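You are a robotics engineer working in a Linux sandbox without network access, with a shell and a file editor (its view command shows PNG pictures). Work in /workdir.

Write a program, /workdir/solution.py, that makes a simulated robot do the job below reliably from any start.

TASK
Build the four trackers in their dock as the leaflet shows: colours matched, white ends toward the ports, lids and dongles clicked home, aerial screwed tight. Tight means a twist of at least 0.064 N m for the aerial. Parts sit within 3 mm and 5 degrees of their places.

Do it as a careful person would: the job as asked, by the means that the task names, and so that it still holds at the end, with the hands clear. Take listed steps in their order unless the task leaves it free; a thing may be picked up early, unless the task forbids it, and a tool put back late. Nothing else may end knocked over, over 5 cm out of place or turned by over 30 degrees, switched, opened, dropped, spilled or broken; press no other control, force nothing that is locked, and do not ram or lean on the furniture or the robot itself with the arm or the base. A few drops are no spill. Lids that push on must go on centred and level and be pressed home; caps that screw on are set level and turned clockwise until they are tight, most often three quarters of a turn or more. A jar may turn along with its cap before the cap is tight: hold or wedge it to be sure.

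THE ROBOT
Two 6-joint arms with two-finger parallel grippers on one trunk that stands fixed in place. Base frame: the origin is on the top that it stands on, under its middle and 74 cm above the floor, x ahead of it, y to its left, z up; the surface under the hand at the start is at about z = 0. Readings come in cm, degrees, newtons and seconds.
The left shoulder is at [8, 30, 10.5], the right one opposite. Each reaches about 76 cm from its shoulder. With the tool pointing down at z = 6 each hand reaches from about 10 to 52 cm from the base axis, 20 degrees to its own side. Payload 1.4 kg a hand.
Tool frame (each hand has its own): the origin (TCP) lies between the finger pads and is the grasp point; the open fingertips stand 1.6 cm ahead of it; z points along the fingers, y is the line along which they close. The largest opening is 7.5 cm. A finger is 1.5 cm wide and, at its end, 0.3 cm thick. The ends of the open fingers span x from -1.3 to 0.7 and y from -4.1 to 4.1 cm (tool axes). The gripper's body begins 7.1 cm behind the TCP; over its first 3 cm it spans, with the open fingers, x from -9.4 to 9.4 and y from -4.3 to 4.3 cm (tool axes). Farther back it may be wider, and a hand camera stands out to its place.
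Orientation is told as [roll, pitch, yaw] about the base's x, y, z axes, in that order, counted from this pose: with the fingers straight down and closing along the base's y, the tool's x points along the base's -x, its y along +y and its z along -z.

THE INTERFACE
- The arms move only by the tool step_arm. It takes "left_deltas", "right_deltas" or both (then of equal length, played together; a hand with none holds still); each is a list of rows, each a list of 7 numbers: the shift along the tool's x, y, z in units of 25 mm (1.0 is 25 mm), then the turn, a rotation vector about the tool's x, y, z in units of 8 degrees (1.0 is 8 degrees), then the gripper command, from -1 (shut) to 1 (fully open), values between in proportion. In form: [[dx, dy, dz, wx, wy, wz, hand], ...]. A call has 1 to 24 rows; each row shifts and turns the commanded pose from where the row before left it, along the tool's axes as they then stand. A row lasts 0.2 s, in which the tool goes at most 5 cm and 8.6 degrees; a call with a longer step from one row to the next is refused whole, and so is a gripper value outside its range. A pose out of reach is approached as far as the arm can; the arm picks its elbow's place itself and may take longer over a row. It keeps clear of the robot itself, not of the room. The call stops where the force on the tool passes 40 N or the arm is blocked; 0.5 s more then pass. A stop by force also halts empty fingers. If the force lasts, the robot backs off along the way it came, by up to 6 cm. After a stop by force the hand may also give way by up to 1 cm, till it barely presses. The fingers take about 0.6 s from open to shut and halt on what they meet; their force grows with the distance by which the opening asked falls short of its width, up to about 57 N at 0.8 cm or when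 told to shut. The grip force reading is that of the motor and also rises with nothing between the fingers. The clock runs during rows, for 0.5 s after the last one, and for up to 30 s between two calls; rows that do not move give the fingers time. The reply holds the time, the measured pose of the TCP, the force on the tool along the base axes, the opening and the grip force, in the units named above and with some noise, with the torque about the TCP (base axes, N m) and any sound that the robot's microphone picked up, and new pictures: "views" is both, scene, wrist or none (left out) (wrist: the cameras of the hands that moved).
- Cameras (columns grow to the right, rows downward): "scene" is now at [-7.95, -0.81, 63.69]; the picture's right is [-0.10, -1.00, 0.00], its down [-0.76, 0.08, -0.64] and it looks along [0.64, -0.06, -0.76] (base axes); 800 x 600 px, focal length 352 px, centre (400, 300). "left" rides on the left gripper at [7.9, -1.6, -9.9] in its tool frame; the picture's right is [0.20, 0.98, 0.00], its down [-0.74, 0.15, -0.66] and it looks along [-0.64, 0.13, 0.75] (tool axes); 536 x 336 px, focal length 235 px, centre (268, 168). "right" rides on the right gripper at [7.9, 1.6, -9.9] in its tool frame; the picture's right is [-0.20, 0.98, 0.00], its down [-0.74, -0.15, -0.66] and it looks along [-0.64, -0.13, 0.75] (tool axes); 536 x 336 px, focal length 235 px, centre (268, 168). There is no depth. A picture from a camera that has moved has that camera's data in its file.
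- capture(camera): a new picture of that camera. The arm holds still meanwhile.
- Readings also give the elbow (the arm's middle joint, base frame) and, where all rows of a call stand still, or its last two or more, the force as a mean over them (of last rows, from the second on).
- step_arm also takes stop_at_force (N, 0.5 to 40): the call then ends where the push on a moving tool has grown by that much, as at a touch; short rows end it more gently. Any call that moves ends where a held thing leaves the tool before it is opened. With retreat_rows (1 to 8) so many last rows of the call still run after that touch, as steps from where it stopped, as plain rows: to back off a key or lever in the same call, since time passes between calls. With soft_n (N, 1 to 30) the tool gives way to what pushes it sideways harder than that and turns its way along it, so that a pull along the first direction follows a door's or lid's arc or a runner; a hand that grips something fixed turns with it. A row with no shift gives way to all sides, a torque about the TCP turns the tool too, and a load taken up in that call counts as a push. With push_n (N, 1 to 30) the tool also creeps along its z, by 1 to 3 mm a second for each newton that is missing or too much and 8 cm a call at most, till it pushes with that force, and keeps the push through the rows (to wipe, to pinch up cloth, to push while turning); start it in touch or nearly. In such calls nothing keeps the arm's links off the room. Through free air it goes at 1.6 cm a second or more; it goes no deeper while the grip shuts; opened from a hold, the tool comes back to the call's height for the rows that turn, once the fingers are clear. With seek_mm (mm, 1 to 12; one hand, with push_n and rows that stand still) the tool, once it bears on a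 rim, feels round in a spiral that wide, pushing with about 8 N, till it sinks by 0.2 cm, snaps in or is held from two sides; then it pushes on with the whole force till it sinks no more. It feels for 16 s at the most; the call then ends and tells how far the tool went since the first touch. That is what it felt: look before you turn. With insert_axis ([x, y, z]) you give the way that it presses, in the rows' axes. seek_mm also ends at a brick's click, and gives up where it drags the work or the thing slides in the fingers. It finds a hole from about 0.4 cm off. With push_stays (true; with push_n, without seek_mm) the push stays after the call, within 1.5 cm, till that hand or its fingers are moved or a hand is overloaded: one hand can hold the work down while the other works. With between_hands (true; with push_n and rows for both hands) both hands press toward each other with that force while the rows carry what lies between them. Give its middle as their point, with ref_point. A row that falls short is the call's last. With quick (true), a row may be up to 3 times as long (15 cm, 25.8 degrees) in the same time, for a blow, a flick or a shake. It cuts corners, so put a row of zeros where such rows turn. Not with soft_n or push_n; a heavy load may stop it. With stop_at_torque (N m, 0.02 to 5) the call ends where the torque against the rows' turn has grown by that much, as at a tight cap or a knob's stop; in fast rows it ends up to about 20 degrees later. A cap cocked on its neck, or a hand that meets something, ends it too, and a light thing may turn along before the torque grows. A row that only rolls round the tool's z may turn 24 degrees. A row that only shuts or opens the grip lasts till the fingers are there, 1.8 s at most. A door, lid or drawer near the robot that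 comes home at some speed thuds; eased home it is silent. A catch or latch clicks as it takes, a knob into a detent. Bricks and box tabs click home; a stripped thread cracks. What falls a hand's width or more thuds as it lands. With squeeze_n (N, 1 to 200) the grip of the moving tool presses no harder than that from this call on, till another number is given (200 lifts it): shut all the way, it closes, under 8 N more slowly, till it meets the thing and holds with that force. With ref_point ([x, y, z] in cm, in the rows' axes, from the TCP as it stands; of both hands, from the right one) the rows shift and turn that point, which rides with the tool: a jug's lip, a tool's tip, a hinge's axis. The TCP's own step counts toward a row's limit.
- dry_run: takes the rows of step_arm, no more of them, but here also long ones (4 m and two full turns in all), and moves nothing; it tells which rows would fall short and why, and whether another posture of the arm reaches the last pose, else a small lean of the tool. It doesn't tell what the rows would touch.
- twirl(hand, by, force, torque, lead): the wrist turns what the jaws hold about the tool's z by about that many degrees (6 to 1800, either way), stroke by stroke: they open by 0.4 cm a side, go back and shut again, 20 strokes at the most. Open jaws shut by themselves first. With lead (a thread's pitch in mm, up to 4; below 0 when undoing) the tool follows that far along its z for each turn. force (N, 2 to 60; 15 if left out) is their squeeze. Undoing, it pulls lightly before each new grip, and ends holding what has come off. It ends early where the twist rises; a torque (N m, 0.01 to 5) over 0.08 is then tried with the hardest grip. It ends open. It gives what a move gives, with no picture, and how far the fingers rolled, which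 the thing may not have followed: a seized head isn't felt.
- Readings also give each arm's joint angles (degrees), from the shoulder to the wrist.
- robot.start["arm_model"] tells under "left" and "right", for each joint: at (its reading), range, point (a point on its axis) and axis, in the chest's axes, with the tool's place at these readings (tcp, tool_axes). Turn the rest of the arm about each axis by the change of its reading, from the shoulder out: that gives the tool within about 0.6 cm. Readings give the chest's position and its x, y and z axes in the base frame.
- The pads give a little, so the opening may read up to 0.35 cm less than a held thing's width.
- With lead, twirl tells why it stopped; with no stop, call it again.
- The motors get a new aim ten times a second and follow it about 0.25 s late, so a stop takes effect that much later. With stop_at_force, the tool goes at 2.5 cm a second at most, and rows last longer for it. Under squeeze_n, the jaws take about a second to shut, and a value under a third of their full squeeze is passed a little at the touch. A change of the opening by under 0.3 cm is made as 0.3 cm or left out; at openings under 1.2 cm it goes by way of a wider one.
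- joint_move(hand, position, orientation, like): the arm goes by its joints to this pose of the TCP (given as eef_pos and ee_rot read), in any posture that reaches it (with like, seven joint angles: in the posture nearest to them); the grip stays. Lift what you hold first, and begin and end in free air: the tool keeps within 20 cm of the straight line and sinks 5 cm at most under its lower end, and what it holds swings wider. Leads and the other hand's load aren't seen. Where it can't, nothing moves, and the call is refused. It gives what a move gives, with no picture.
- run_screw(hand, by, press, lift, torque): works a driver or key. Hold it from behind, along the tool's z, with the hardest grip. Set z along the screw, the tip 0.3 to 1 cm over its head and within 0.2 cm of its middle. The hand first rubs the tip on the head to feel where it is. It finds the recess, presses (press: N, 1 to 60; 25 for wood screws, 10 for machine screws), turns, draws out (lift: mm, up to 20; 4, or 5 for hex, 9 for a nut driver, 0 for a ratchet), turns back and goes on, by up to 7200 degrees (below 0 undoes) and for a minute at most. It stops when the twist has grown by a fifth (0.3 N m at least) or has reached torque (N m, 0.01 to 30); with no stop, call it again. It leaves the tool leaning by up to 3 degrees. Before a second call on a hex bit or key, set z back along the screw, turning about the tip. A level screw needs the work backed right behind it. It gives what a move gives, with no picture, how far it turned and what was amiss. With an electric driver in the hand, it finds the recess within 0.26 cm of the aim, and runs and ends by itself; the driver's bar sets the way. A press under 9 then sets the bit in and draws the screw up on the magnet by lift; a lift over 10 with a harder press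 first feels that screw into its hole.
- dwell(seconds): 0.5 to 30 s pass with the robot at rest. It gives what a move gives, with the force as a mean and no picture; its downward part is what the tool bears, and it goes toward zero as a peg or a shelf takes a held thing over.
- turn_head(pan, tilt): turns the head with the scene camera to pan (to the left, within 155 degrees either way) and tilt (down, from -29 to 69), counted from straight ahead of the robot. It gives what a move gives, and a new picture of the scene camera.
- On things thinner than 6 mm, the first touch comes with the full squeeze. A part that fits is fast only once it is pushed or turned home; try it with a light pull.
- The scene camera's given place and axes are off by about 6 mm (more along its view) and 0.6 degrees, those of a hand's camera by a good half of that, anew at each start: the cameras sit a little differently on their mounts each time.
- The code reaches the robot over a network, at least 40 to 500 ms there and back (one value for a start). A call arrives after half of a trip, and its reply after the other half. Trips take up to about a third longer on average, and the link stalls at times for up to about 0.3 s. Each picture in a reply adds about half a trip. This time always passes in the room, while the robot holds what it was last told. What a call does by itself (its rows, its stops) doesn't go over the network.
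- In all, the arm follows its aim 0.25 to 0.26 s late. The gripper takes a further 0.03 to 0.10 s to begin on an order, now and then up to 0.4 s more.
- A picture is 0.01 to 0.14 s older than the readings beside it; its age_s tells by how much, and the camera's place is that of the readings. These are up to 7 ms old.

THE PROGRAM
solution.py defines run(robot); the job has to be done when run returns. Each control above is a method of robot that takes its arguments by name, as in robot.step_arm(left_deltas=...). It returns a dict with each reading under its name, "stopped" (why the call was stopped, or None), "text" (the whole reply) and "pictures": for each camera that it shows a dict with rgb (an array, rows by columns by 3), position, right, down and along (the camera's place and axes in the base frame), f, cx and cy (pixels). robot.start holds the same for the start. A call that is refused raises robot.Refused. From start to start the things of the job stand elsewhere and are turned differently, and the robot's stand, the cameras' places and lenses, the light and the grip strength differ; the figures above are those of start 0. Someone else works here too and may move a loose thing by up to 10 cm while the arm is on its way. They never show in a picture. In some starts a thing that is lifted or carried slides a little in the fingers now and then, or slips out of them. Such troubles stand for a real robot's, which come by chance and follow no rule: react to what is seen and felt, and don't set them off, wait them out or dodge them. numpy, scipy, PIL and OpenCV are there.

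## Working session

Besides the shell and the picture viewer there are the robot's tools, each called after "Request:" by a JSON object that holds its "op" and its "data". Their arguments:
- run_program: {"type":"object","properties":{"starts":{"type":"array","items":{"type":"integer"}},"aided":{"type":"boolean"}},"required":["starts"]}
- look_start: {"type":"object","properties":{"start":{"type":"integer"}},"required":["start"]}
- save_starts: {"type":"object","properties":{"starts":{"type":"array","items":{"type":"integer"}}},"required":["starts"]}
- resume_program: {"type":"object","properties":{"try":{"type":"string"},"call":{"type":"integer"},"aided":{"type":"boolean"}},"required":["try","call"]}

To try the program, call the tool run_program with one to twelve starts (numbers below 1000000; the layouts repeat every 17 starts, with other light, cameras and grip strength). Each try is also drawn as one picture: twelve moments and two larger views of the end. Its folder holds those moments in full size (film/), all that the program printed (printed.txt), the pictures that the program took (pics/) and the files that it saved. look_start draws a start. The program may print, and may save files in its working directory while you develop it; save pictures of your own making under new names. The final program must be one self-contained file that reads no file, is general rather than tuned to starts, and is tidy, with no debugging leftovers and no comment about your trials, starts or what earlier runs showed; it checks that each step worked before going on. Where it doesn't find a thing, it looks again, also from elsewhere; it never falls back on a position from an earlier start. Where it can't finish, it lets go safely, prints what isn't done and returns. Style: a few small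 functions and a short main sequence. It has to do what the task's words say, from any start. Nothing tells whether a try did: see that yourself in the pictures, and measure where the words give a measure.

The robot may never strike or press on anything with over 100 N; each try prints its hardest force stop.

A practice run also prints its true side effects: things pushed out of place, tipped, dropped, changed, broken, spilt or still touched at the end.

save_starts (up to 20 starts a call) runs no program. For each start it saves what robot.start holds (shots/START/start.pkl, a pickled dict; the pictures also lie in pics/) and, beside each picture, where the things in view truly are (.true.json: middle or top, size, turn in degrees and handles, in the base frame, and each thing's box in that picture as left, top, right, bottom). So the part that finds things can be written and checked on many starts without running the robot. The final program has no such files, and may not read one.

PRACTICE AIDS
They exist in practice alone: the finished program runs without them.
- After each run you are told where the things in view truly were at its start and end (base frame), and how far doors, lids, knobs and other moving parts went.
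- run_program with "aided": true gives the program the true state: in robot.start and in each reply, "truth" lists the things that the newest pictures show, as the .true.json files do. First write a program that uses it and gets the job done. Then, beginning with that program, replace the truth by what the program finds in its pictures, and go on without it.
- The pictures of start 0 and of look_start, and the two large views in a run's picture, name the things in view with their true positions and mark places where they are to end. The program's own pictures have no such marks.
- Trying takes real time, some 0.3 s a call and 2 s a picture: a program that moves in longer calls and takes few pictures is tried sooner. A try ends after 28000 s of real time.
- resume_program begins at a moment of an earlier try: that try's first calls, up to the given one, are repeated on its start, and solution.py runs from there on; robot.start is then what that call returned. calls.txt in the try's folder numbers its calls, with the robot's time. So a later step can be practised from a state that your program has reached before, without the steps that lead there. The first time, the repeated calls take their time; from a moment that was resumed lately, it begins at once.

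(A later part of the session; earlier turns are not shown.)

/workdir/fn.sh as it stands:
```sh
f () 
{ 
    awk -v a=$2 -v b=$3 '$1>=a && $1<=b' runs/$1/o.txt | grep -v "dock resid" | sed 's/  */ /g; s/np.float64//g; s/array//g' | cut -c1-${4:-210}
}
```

View /workdir/v/a.png

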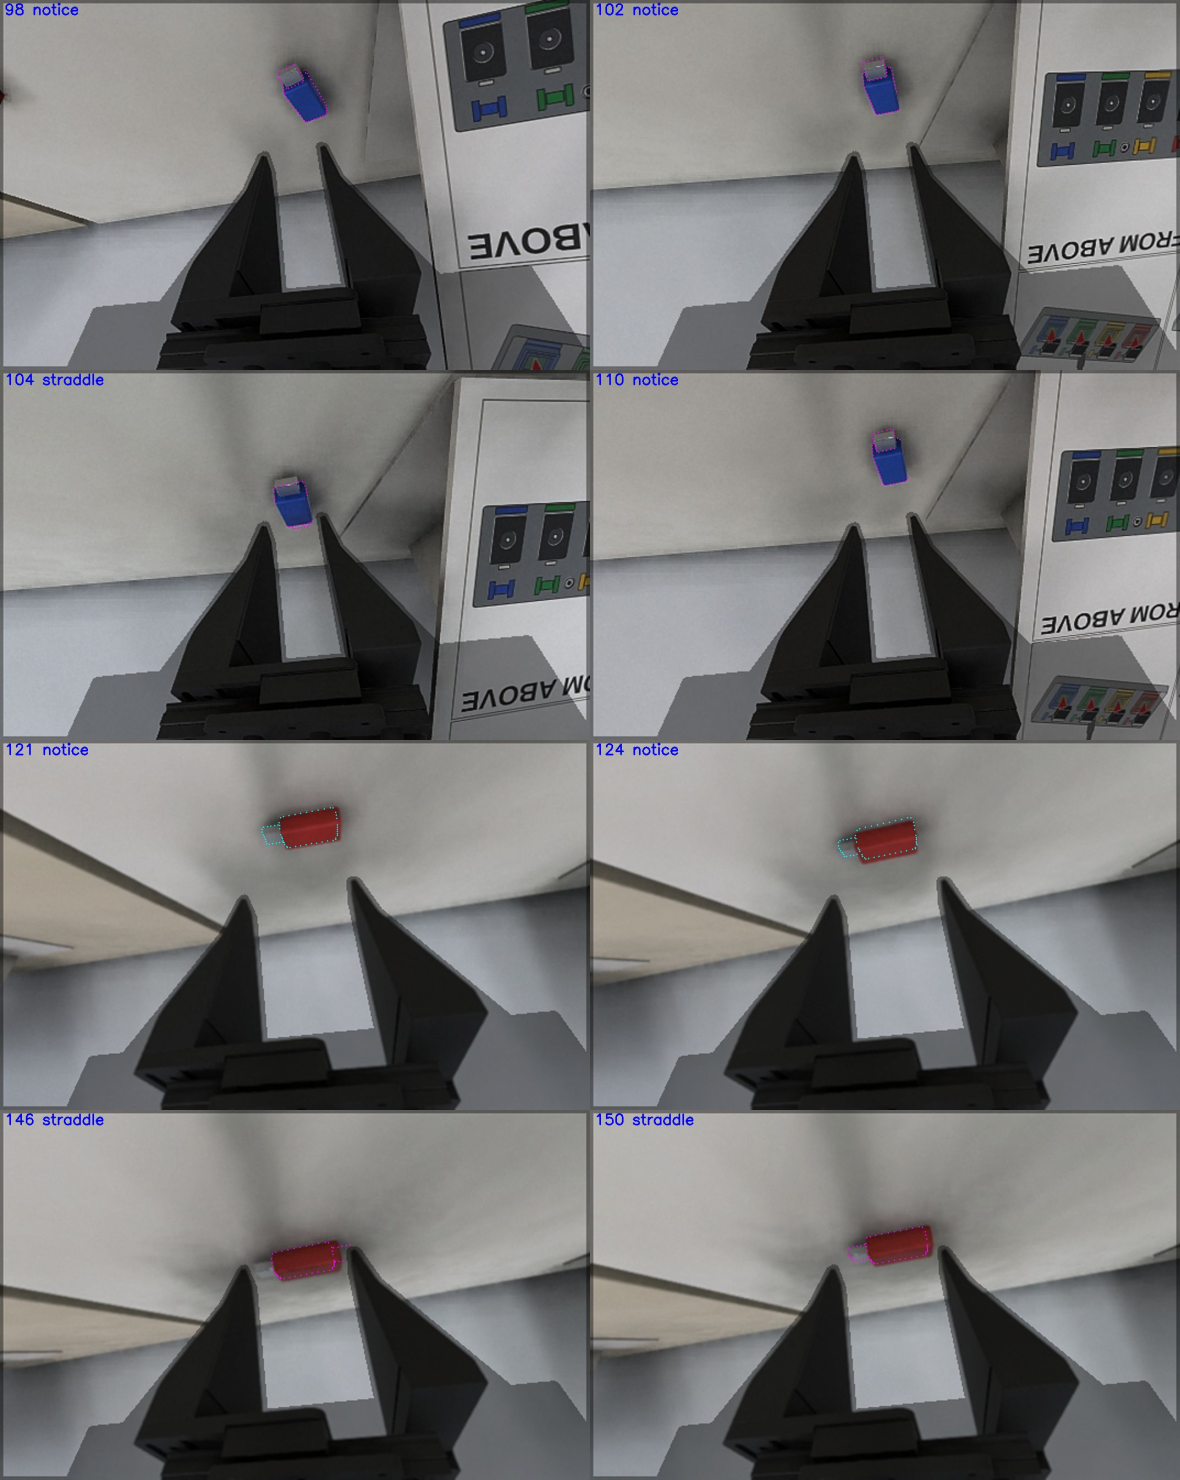

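```bash
cd /workdir; cat ds.py | head -50; cat tw4.py; sed -n 1,22p tg.py; ls runs/044_start224/ck; . ./fn.sh; f 044_start224 464 483 260 | grep survey
```

```text
"""data set of small crops with true poses, for the which-way-round test"""
from tb import *
from tv2 import tname
import json,os
def handmask(p,h,w=3.9):
    Tl=camT(p)@inv(MOUNT[h])
    hand=[(FINGER[part]+[0,y,0])*[1,s_,1] for y in (w,) for s_ in (-1,1) for part in ([0,1,2,4,5,6],[2,3,5,6])]+[[[x,y,z] for x,z in ((1,-6.5),(0,-14)) for y in (-6.5,6.5)]]
    return [apply(Tl,x) for x in hand]
def crop(shot,T):
    u,v=shot.pixels(T[:3,3]).astype(int); a,b=max(0,u-70),max(0,v-70)
    s=Shot.__new__(Shot); s.T,s.f,s.centre=shot.T,shot.f,shot.centre-[a,b]; s.rgb=shot.rgb[b:v+70,a:u+70].copy(); s.free=shot.free[b:v+70,a:u+70].copy(); s.tone=tone(s.rgb); return s
def add(out,kind,tag,shot,th,far,dt):
    for t in th:
        n=tname(t)
        if not n or n[0] not in('dongle','battery','shell') or t['centre'][2]>1.05 or (n[0]=='dongle' and t['centre'][2]>.65): continue
        T=shift(*t['centre'])@turn('z',t['yaw'])@(turn('x',90) if n[0]=='dongle' else np.eye(4))
        if norm(shot.T[:3,3]-T[:3,3])<far and shot.shows(apply(T,MODELS[n].points))>.8:
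            T2,a,_=fit_model(shot,MODELS[n],T,dt)
            if a>.5 and likeness(shot,MODELS[n],T2)>.3: out.append((kind,tag,crop(shot,T2),T2,n))
if __name__=='__main__':
    out=[]
    for s in range(17):
        V=views(s); th=truths(s)
        for i in(4,5,6): add(out,'head',s,shot_of(V[i]),th,115,doubt(.7,.7,.15,1,1,3))
    for d in sorted(glob.glob('shots/*/start.pkl')):
        r=pickle.load(open(d,'rb'))
        for h in SIDE:
            p=r['pictures'][h]; t=json.load(open(os.path.dirname(d)+f'/pics/000_{h}.true.json')); t=t if isinstance(t,list) else t['things']
            add(out,'start',d.split('/')[1],Shot(p,lambda p=p:camT(p),handmask(p,h)),t,34,doubt(1.2,1.2,.3,2,2,4))
    for f in sorted(glob.glob('runs/*/sh/*.pkl')):
        tag,s,k=load(f)
        if tag in('straddle','notice') or tag=='sight' and rng.random()<.3: add(out,'near',f[5:],s,k['truth'],30,doubt(.4,.4,.15,1,1,2))
    pickle.dump(out,open('v/ds.pkl','wb'))
    from collections import Counter; print(Counter((o[0],o[4][0]) for o in out))
from tw1 import *
import time
for part in('dongle','battery','shell'):
    for kind in('head','start','near'):
        I=[i for i,d in enumerate(D) if d[0]==kind and d[4][0]==part]; t=time.time()
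        r=np.array([(lambda c:c[0]-c[1:].max())(merits(D[i][2],MODELS[D[i][4]],[D[i][3]@tw for tw in twins(part)])) for i in I])
        print(' ',part,kind,len(r),'margin',np.sort(r)[:8],np.median(r).round(2),np.array(I)[np.argsort(r)[:4]],'%.3f'%((time.time()-t)/len(I)))
import sys,pickle
from prog import *
import prog
from vis import save
np.set_printoptions(precision=2,suppress=True,linewidth=200)
def load(run,i):
    tag,d,k=pickle.load(open(f'/workdir/runs/{run}/sh/{i:03d}.pkl','rb')); s=Shot.__new__(Shot); s.__dict__.update(d)
    s.rgb=np.float32(s.rgb); s.free=np.float32(s.free); s.tone=tone(s.rgb); return tag,s,k
def show(s,items,sc=6,half=45):
    c=s.pixels(items[0][1][:3,3]); x0,y0=np.clip((c-half).astype(int),0,None)
    im=cv2.resize(np.uint8(np.clip(s.rgb*170*(.7+.3*s.free[...,None]),0,255))[y0:y0+2*half,x0:x0+2*half],None,fx=sc,fy=sc,interpolation=cv2.INTER_CUBIC)
    for m,T in items:
        for u,v in (s.pixels(expected_edges(s,m,T,[])[0])-[x0,y0]+.5)*sc-.5: cv2.circle(im,(int(round(u)),int(round(v))),2,(255,0,255),-1)
    return im
if __name__=='__main__':
    tag,s,k=load(sys.argv[1],int(sys.argv[2])); m=MODELS[k['name']]; D=k['dock']; oth=[(DOCK,D)]+[(MODELS[n],D@T) for n,T in k['fitted']]; ims=[]
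    for T,sp,pv in k['guesses']:
        F,a,_=fit_model(s,m,T,sp,oth,pv); print('%.0f -> %.0f agreed %.2f moved %.2f'%(tilt_of(inv(k['tool'])@T),tilt_of(inv(k['tool'])@F),a,apart(F,T)[0]),(inv(k['tool'])@F)[:3,3]); ims.append(show(s,[(m,F)],4))
    save(ims,'v/a.png',4)
107.pkl
178.pkl
197.pkl
220.pkl
235.pkl
252.pkl
269.pkl
282.pkl
29.pkl
299.pkl
313.pkl
329.pkl
357.pkl
372.pkl
387.pkl
404.pkl
424.pkl
43.pkl
464.pkl
473.pkl
66.pkl
85.pkl
 473 1360 survey 4 dock mm [2.9, 2.0, 0.0] deg [0.0, 0.0, 0.9] gdon:0.86 ydon:0.86 rac:0.83 bdon:0.81
```

```bash
cd /workdir; wc -l src/*.py
```

```text
  184 src/1_geometry.py
  167 src/2_things.py
  353 src/3_vision.py
  199 src/4_arm.py
  219 src/5_cell.py
  200 src/6_plan.py
  325 src/7_work.py
 1647 total
```

```bash
cd /workdir; cat src/1_geometry.py src/2_things.py
```

```text
"""Builds the four trackers in their dock, in the leaflet's order: aerial, shells, batteries, lids, dongles.

Lengths are in cm, angles in degrees, forces in N. Poses are 4x4 matrices in the base frame unless said otherwise.
"""
from collections import namedtuple
from itertools import product

import cv2
import numpy as np
from scipy.spatial.transform import Rotation

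inv, norm = np.linalg.inv, np.linalg.norm
rng = np.random.default_rng(0)


class Trouble(Exception):
    """A step did not work as planned."""


# ---------------------------------------------------------------- Poses

def shift(x=0., y=0., z=0.):
    T = np.eye(4)
    T[:3, 3] = x, y, z
    return T


def turn(axis, degrees):
    c, s = np.cos(np.radians(degrees)), np.sin(np.radians(degrees))
    i, j = {'x': (1, 2), 'y': (2, 0), 'z': (0, 1)}[axis]
    T = np.eye(4)
    T[i, i], T[i, j], T[j, i], T[j, j] = c, -s, s, c
    return T


def frame(origin, y, z):
    """The pose with these y and z axes."""
    T = shift(*origin)
    T[:3, :3] = np.c_[np.cross(y, z), y, z]
    return T


def pose(v):
    """The pose of a shift and a rotation vector (radians)."""
    T = shift(*v[:3])
    T[:3, :3] = cv2.Rodrigues(np.array(v[3:], float))[0]
    return T


def vector(T):
    return np.r_[T[:3, 3], Rotation.from_matrix(T[:3, :3]).as_rotvec()]


def apply(T, points):
    return np.asarray(points) @ T[:3, :3].T + T[:3, 3]


def unit(v):
    return v / np.maximum(norm(v, axis=-1, keepdims=True), 1e-9)


def yaw_of(T):
    return np.degrees(np.arctan2(T[1, 0], T[0, 0]))


def apart(A, B):
    """Distance and angle between two poses."""
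    v = vector(inv(A) @ B)
    return norm(v[:3]), np.degrees(norm(v[3:]))


def about(point, R):
    return shift(*point) @ R @ shift(*-np.asarray(point, float))


def grid(*axes):
    return np.array(list(product(*axes)), float)


CORNERS = grid(*[(-1, 1)] * 3)


# ---------------------------------------------------------------- The robot's build

SIDE = {'left': 1, 'right': -1}
UPPER, FORE, BEND = 26.4, np.hypot(24.5, 6), np.degrees(np.arctan2(6, 24.5))
LIMITS = np.array([[-140, -88, BEND + 8, -88, 10, -118], [165, 118, 175, 88, 170, 118]])
STIFFNESS = np.array([80, 80, 80, 10, 10, 10.])  # N m per radian
FRICTION = np.array([.24, .55, .35, .27, .4, .35])  # how far each joint trails its command
PARK = np.array([0, -25, 76, 65, 90, 0.])
DOWN, TIP, PAD = turn('y', 180), shift(0, 0, 1.55), shift(0, 0, 1.2)
MOUNT = {'left': shift(7.93, -1.655, -9.91) @ turn('x', -10) @ turn('y', -40) @ turn('z', 74.56),
         'right': shift(7.91, 1.655, -9.97) @ turn('x', 10) @ turn('y', -40) @ turn('z', 105.3)}
# A finger's corners in the tool frame, with y counted from its pad.
FINGER = np.array([[.69, .01, 1.547], [.619, .296, 1.481], [.642, .751, -1.172], [.649, 3.061, -6.719],
                   [-.61, -.024, 1.459], [-8.391, .381, -6.885], [.92, .3, -6.7]])


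def links(side, q):
    """The frames of the six joints and of the tool."""
    frames = [shift(6, 30 * side, 10.5) @ turn('z', -side * q[0])]
    for offset, axis, angle in (((2, 0, 0), 'y', q[1]), ((0, 0, UPPER), 'y', q[2]), ((-6, 0, 24.5), 'y', q[3]),
                                ((0, 0, 7.4), 'x', side * (90 - q[4])), ((0, 0, 0), 'z', -side * q[5])):
        step = turn(axis, angle)
        step[:3, 3] = offset
        frames.append(frames[-1] @ step)
    return frames + [frames[-1] @ shift(4.4, 0, 16.63)]


def joints(side, T):
    """The joint angles that give this tool pose; out of reach they break LIMITS."""
    wrist = apply(T, [-4.4, 0, -16.63]) - [6, 30 * side, 10.5]
    swing = np.degrees(np.arctan2(wrist[1], wrist[0]))
    L = turn('z', -swing) @ T
    pitch, lean = np.degrees(np.arctan2(L[0, 2], L[2, 2])) % 360, -np.degrees(np.arcsin(np.clip(L[1, 2], -1, 1)))
    r = np.hypot(*wrist[:2]) - 2 - 7.4 * np.sin(np.radians(pitch))
    z = wrist[2] - 7.4 * np.cos(np.radians(pitch))
    bend = np.arccos(np.clip((r * r + z * z - UPPER ** 2 - FORE ** 2) / (2 * UPPER * FORE), -1, 1))
    shoulder = np.degrees(np.arctan2(r, z) - np.arctan2(FORE * np.sin(bend), UPPER + FORE * np.cos(bend)))
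    elbow = np.degrees(bend) + BEND
    roll = yaw_of(turn('x', -lean) @ turn('y', -pitch) @ L)
    return np.array([-side * swing, shoulder, elbow, pitch - shoulder - elbow, 90 - side * lean, -side * roll])


def slack(q):
    """How far a posture is from the joints' limits, and from having the wrist over the base."""
    radius = 2 + np.sin(np.radians(np.cumsum(q[1:4]) - [0, BEND, 0])) @ [UPPER, FORE, 7.4]
    return min((q - LIMITS[0]).min(), (LIMITS[1] - q).min(), 3 * (radius - 4))


def wind_up(side, q, force, point):
    """How far the soft joints must be commanded beyond q to exert a force at a point."""
    F = links(side, q)
    axes = np.array([-side * F[0][:3, 2], F[1][:3, 1], F[2][:3, 1], F[3][:3, 1], -side * F[4][:3, 0], -side * F[5][:3, 2]])
    levers = (point - np.array([f[:3, 3] for f in F[:6]])) / 100
    return np.degrees((axes * np.cross(levers, force)).sum(1) / STIFFNESS)


def hand_balls(name):
    """Balls (x, y, z, radius, direction in which they open) that stand for a shut hand."""
    balls = []
    for z in (1.45, .7, -.2, -1.2, -2.2, -3.1, -4, -4.9, -5.8, -6.7, -9):
        back, thick = np.interp(-z, [-1.5, 3.1, 4.9], [-.6, -4.9, -8.4]), np.interp(-z, [-1.5, 1.17, 6.7], [.3, .75, 3.06])
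        r = np.interp(-z, [-1.5, 7], [.1, .45])
        for x, y, s in product(np.linspace(back + r, .7 - r, 3 + int(-back / 1.4)), np.linspace(r, thick - r, 2 + (z < -3)), (1, -1)):
            balls.append([x, s * y, z, r, s])
    balls += [[*p, .5, 0] for p in grid(np.linspace(-9.4, 1, 7), np.linspace(-4.3, 4.3, 6), [-7.2])]
    balls += [[*p, .5, 0] for p in grid([-9.4, -4.2, 1], [-4.3, 0, 4.3], [-10])]
    camera = apply(MOUNT[name], [0, 0, -1])
    balls += [[*p, 1.2, 0] for p in np.linspace([-2, 0, -11], camera, 7)] + [[*camera, 2.5, 0]]
    return np.array(balls + [[-4.4, 0, z, 3.8, 0] for z in (-12, -15, -18)])


def block(T, half, radius=0.):
    """An obstacle: a box, grown by a radius."""
    return np.r_[T[:3, :3].ravel(), T[:3, 3], half, radius]


def capsule(a, b, radius):
    a, b = np.array(a, float), np.array(b, float)
    z = unit(b - a)
    return block(frame((a + b) / 2, unit(np.cross(z, [.6, .8, .01])), z), [0, 0, norm(b - a) / 2], radius)


def distances(points, blocks):
    """From each point to each obstacle, as an array of obstacles by points."""
    local = (points - blocks[:, None, 9:12]) @ blocks[:, :9].reshape(-1, 3, 3)
    return norm(np.maximum(abs(local) - blocks[:, None, 12:15], 0), axis=2) - blocks[:, 15:]


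def outline(obstacle):
    """Points whose hull holds an obstacle."""
    corners = CORNERS * obstacle[12:15] @ obstacle[:9].reshape(3, 3).T + obstacle[9:12]
    return (corners[:, None] + obstacle[15] * unit(grid(*[(-1, 0, 1)] * 3))).reshape(-1, 3)


FOOT = {name: capsule([6, 30 * side, 0], [6, 30 * side, 10.5], 6.7) for name, side in SIDE.items()}
STAND = [capsule([0, 0, 4], [-16, 0, 58], 4.4), capsule([0, 0, 0], [0, 0, 4], 6.2),
         *(block(shift(6, 30 * side, .4), [3.8, 10.2, .5]) for side in (1, -1))]
# What the robot itself keeps its hands out of, to within about half a centimetre.
KEEP_OUT = [*STAND[:2], *(capsule([6, 30 * side, 0], [6, 30 * side, 8.9], 6) for side in (1, -1)),
            *(block(shift(6.2, 30 * side, 4.3), [1.2, 8.7, 0], 2.5) for side in (1, -1))]


# ---------------------------------------------------------------- What the things look like

class Prism:
    """An upright prism with rounded corners: 'solid', a 'hole' in those before it, or 'paint' on them."""

    def __init__(self, kind, colour, centre, half, z0, z1, corner=0.):
        self.kind, self.colour = kind, np.array(colour, float)
        steps = np.linspace(0, np.pi / 2, 6 if corner > .35 else 3)
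        angles = (np.arange(4)[:, None] * np.pi / 2 + steps).ravel()
        signs = np.repeat([[1, 1], [-1, 1], [-1, -1], [1, -1]], len(steps), 0)
        ring = centre + signs * (np.array(half) - corner) + corner * np.c_[np.cos(angles), np.sin(angles)]
        ring = ring[norm(ring - np.roll(ring, 1, 0), axis=1) > 1e-6]
        after = np.roll(ring, -1, 0)
        out = unit((after - ring)[:, ::-1] * [1, -1])
        self.normals = np.vstack([np.c_[out, np.zeros(len(out))], [0, 0, 1], [0, 0, -1]])
        self.offsets = np.r_[(out * ring).sum(1), z1, -z0]
        self.lines = [(np.r_[a, z1], np.r_[b, z1]) for a, b in zip(ring, after)]
        if kind != 'paint':
            self.lines += [(np.r_[a, z0], np.r_[b, z0]) for a, b in zip(ring, after)]
            self.lines += [(np.r_[a, z0], np.r_[a, z1]) for a in ring]

    def span(self, eye, rays):
        """Where rays enter and leave the prism."""
        slope = rays @ self.normals.T
        t = (self.offsets - self.normals @ eye) / np.where(abs(slope) < 1e-9, 1e-9, slope)
        return np.where(slope < 0, t, -1e9).max(1), np.where(slope < 0, 1e9, t).min(1)


class Model:
    def __init__(self, half, *prisms):
        self.half, self.prisms = np.array(half), prisms
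        samples = []
        for a, b in (line for prism in prisms for line in prism.lines):
            length = norm(b - a)
            n = int(min(length / .22 + .5, 6 + length))
            samples += [(a + (i + .5) / n * (b - a), (b - a) / length) for i in range(n)]
        self.points, self.tangents = np.array(samples).transpose(1, 0, 2)

    def cast(self, T, eye, rays):
        """The depth and the colour that rays meet."""
        eye, rays = apply(inv(T), eye), rays @ T[:3, :3]
        depth, colour = np.full(len(rays), 1e6), np.ones((len(rays), 3))
        for prism in self.prisms:
            enter, leave = prism.span(eye, rays)
            if prism.kind == 'solid':
                hit = (0 < enter) & (enter < np.minimum(leave, depth))
            else:
                hit = (enter <= depth + 1e-3) & (depth - 1e-3 <= leave)
            depth[hit] = {'solid': enter, 'hole': leave, 'paint': depth}[prism.kind][hit]
            colour[hit] = prism.colour
        return depth, colour


def paint(colour, centre, half, z, corner=0.):
    return Prism('paint', colour, centre, half, z - .01, z, corner)


def rod(colour, radius, z0, z1):
    return Prism('solid', colour, (0, 0), (radius, radius), z0, z1, radius)


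# Colours are relative to the table's.
HUES = {'red': (.78, .2, .2), 'yellow': (1.02, .8, .19), 'green': (.19, .6, .31), 'blue': (.2, .35, .84)}
WHITE, GREY, BLACK, WOOD = (1.06, 1.08, 1.14), (.62, .68, .78), (.19, .2, .22), (.78, .57, .35)
BAYS = {'red': -10.5, 'yellow': -3.5, 'green': 3.5, 'blue': 10.5}
DOCK_TOP, BAY_Y, PORT_Y = 2.5, -2.2, 4.4


def dock_model():
    """The dock's origin is the middle of its top."""
    prisms = [Prism('solid', GREY, (0, 0), (14.46, 6.485), -DOCK_TOP, 0, .5)]
    for colour, x in BAYS.items():
        prisms += [paint(HUES[colour], (x + s * 1.425, PORT_Y), (.37, 1.195), 0) for s in (-1, 1)]
        prisms += [paint(HUES[colour], (x, -5.9), (2.19, .39), 0), paint(WHITE, (x, 1.345), (.815, .267), 0),
                   Prism('hole', BLACK, (x, PORT_Y), (.625, .254), -1, 0)]
    return Model((14.46, 6.485, DOCK_TOP), *prisms)


def part_model(kind, colour):
    """A part's origin is the middle of its box; white ends are toward +y, a dongle's plug toward -z."""
    hue = np.array(HUES.get(colour, BLACK))
    if kind == 'shell':
        return Model((2.18, 2.99, .925), Prism('solid', hue, (0, 0), (2.18, 2.99), -.925, .565, .3),
                     Prism('solid', hue, (0, 0), (1.83, 2.66), .565, .925, .2),
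                     Prism('hole', hue * .6, (0, -.2), (1.555, 2.07), 0, .925),
                     paint(WHITE, (0, 2.265), (1.225, .3), .925), paint((.12, .29, .18), (0, -.2), (1.19, 1.7), 0))
    if kind == 'battery':
        return Model((1.48, 1.98, .785), Prism('solid', (.26, .27, .3), (0, -.44), (1.48, 1.54), -.785, .785),
                     Prism('solid', WHITE, (0, 1.54), (1.48, .44), -.785, .785),
                     paint((.42, .43, .46), (0, -.4), (1.05, .8), .785))
    if kind == 'lid':
        return Model((2.18, 2.98, .705), Prism('solid', BLACK, (0, 0), (2.18, 2.98), -.705, .705, .3),
                     paint((.33, .35, .41), (0, 0), (1.12, 1.12), .705, 1.12), paint(WHITE, (0, 0), (.33, .33), .705, .33))
    if kind == 'dongle':
        return Model((.89, .59, 2.2), Prism('solid', hue, (0, 0), (.88, .58), -.98, 2.08, .2),
                     Prism('solid', hue, (0, 0), (.76, .46), -1.1, 2.2, .14),
                     Prism('solid', (.62, .64, .68), (0, 0), (.59, .21), -2.2, -1.1))
    if kind == 'aerial':
        return Model((.76, .76, 4.25), rod((.62, .42, .12), .79, -4.25, -3.25), rod(BLACK, .75, -3.25, .35),
                     rod(BLACK, .5, .35, 2.25), rod(BLACK, .44, 2.25, 4.1))
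    return Model((4.65, 7.2, .9), Prism('solid', WOOD, (-2.85, 0), (1.8, 7.2), -.9, .9),
                 Prism('solid', WOOD, (1.8, 0), (2.85, 2), -.9, -.4),
                 *(Prism('hole', BLACK, (-2.85, y), (.65, .28), 0, .9) for y in (-5.4, -1.8, 1.8, 5.4)))


DOCK = dock_model()
STOCK = {('rack', None): 1, ('aerial', None): 1, ('lid', None): 4, ('battery', None): 4,
         **{(kind, colour): 1 for kind in ('shell', 'dongle') for colour in HUES}}
MODELS = {name: part_model(*name) for name in STOCK}
AERIAL, SOCKET = ('aerial', None), shift(2.65, 0, 3.95)  # where it stands in the rack
Seat = namedtuple('Seat', [
    'y', 'z',  # the part's place in the dock
    'rest', 'rim',  # how far over its place it rests unpressed, and first meets a rim
    'corner',  # the corner of its foot that finds the rim; below zero, from outside
    'grip', 'spare',  # how far over its foot the fingertips go, and how far they open to let go
    'push', 'turns'])  # the least push that clicks it home, and the turns that leave it the same
SEATS = {'aerial': Seat(PORT_Y, 4.25, .28, 1, (0, 0), 2, 2, 0, range(0, 360, 45)),
         'shell': Seat(BAY_Y, .425, 0, .5, (2.18, 2.99), .8, .7, 0, [0]),
         'battery': Seat(BAY_Y - .2, 1.285, 0, .85, (1.48, 1.98), 1, .7, 0, [0]),
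         'lid': Seat(BAY_Y, 1.8, .1, .3, (-1.9, -2.7), .5, .7, 22, [0, 180]),
         'dongle': Seat(PORT_Y, 1.3, .55, .9, (.6, .22), 3.5, .35, 16, [0, 180])}
# The leaflet's board (origin: the middle of its foot; y runs up it): patches of ink and of blank paper.
BOARD = turn('x', 60)
INK = np.vstack([grid(np.linspace(-18.5, .5, 8), [28.5]), grid([-17.5, -15, -12.5, 3, 5, 7, 13, 15, 17], [18.7]),
                 grid([-17.5, -15, -12.5, 3, 5.5, 8, 13, 15.5, 18], [5.9])])
PAPER = np.vstack([grid([5, 9, 13, 17], [28.5]), grid([-17, -13, -7, -3, 3, 7, 13, 17], [1.8, 14.6]),
                   grid([-17, -13, -7, -3, 3, 7, 13, 17], [22.8]), grid([3, 7, 13, 17], [10])])


def place_of(kind, colour):
    """Where a part belongs, in the dock's frame."""
    return shift(BAYS.get(colour, 0), SEATS[kind].y, SEATS[kind].z)


def twins(kind):
    """Turns of a part that a picture hardly tells apart."""
    if kind == 'battery':
        return [about([0, -.44, 0], turn('z', yaw)) for yaw in (0, 90, 180, 270)]
    return [np.eye(4)] + {'dongle': [about([0, 0, .55], DOWN)], 'shell': [turn('z', 180)]}.get(kind, [])


class Thing:
    def __init__(self, name, T, quality=1.):
        self.name, self.kind, self.model, self.T, self.quality = name, name[0], MODELS[name], T, quality
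        self.visited = False

    def overlaps(self, other):
        same_sort = (self.kind == 'rack') == (other.kind == 'rack')
        return same_sort and norm(self.T[:2, 3] - other.T[:2, 3]) < .85 * (self.model.half[0] + other.model.half[0])

    def blocks(self):
        T = self.T
        if self.kind == 'aerial':
            return [block(T @ shift(0, 0, -1.9), [0, 0, 1.9], .78), block(T @ shift(0, 0, 2), [0, 0, 1.8], .46)]
        if self.kind == 'rack':
            return [block(T @ shift(-2.85), [1.8, 7.2, .9]), block(T @ shift(1.8, 0, -.65), [2.85, 2, .25])]
        return [block(T, self.model.half)]


def resting_poses(name):
    """The ways in which a thing may lie on the table, before it is turned about the vertical; the usual one first."""
    half = MODELS[name].half
    upright, on_side = shift(z=half[2]), shift(z=half[0]) @ turn('y', 90)
    return {'dongle': [shift(z=half[1]) @ turn('x', 90), on_side, upright], 'aerial': [shift(z=.6) @ upright, on_side],
            'rack': [upright]}.get(name[0], [upright, upright @ DOWN, on_side, on_side @ DOWN])
```

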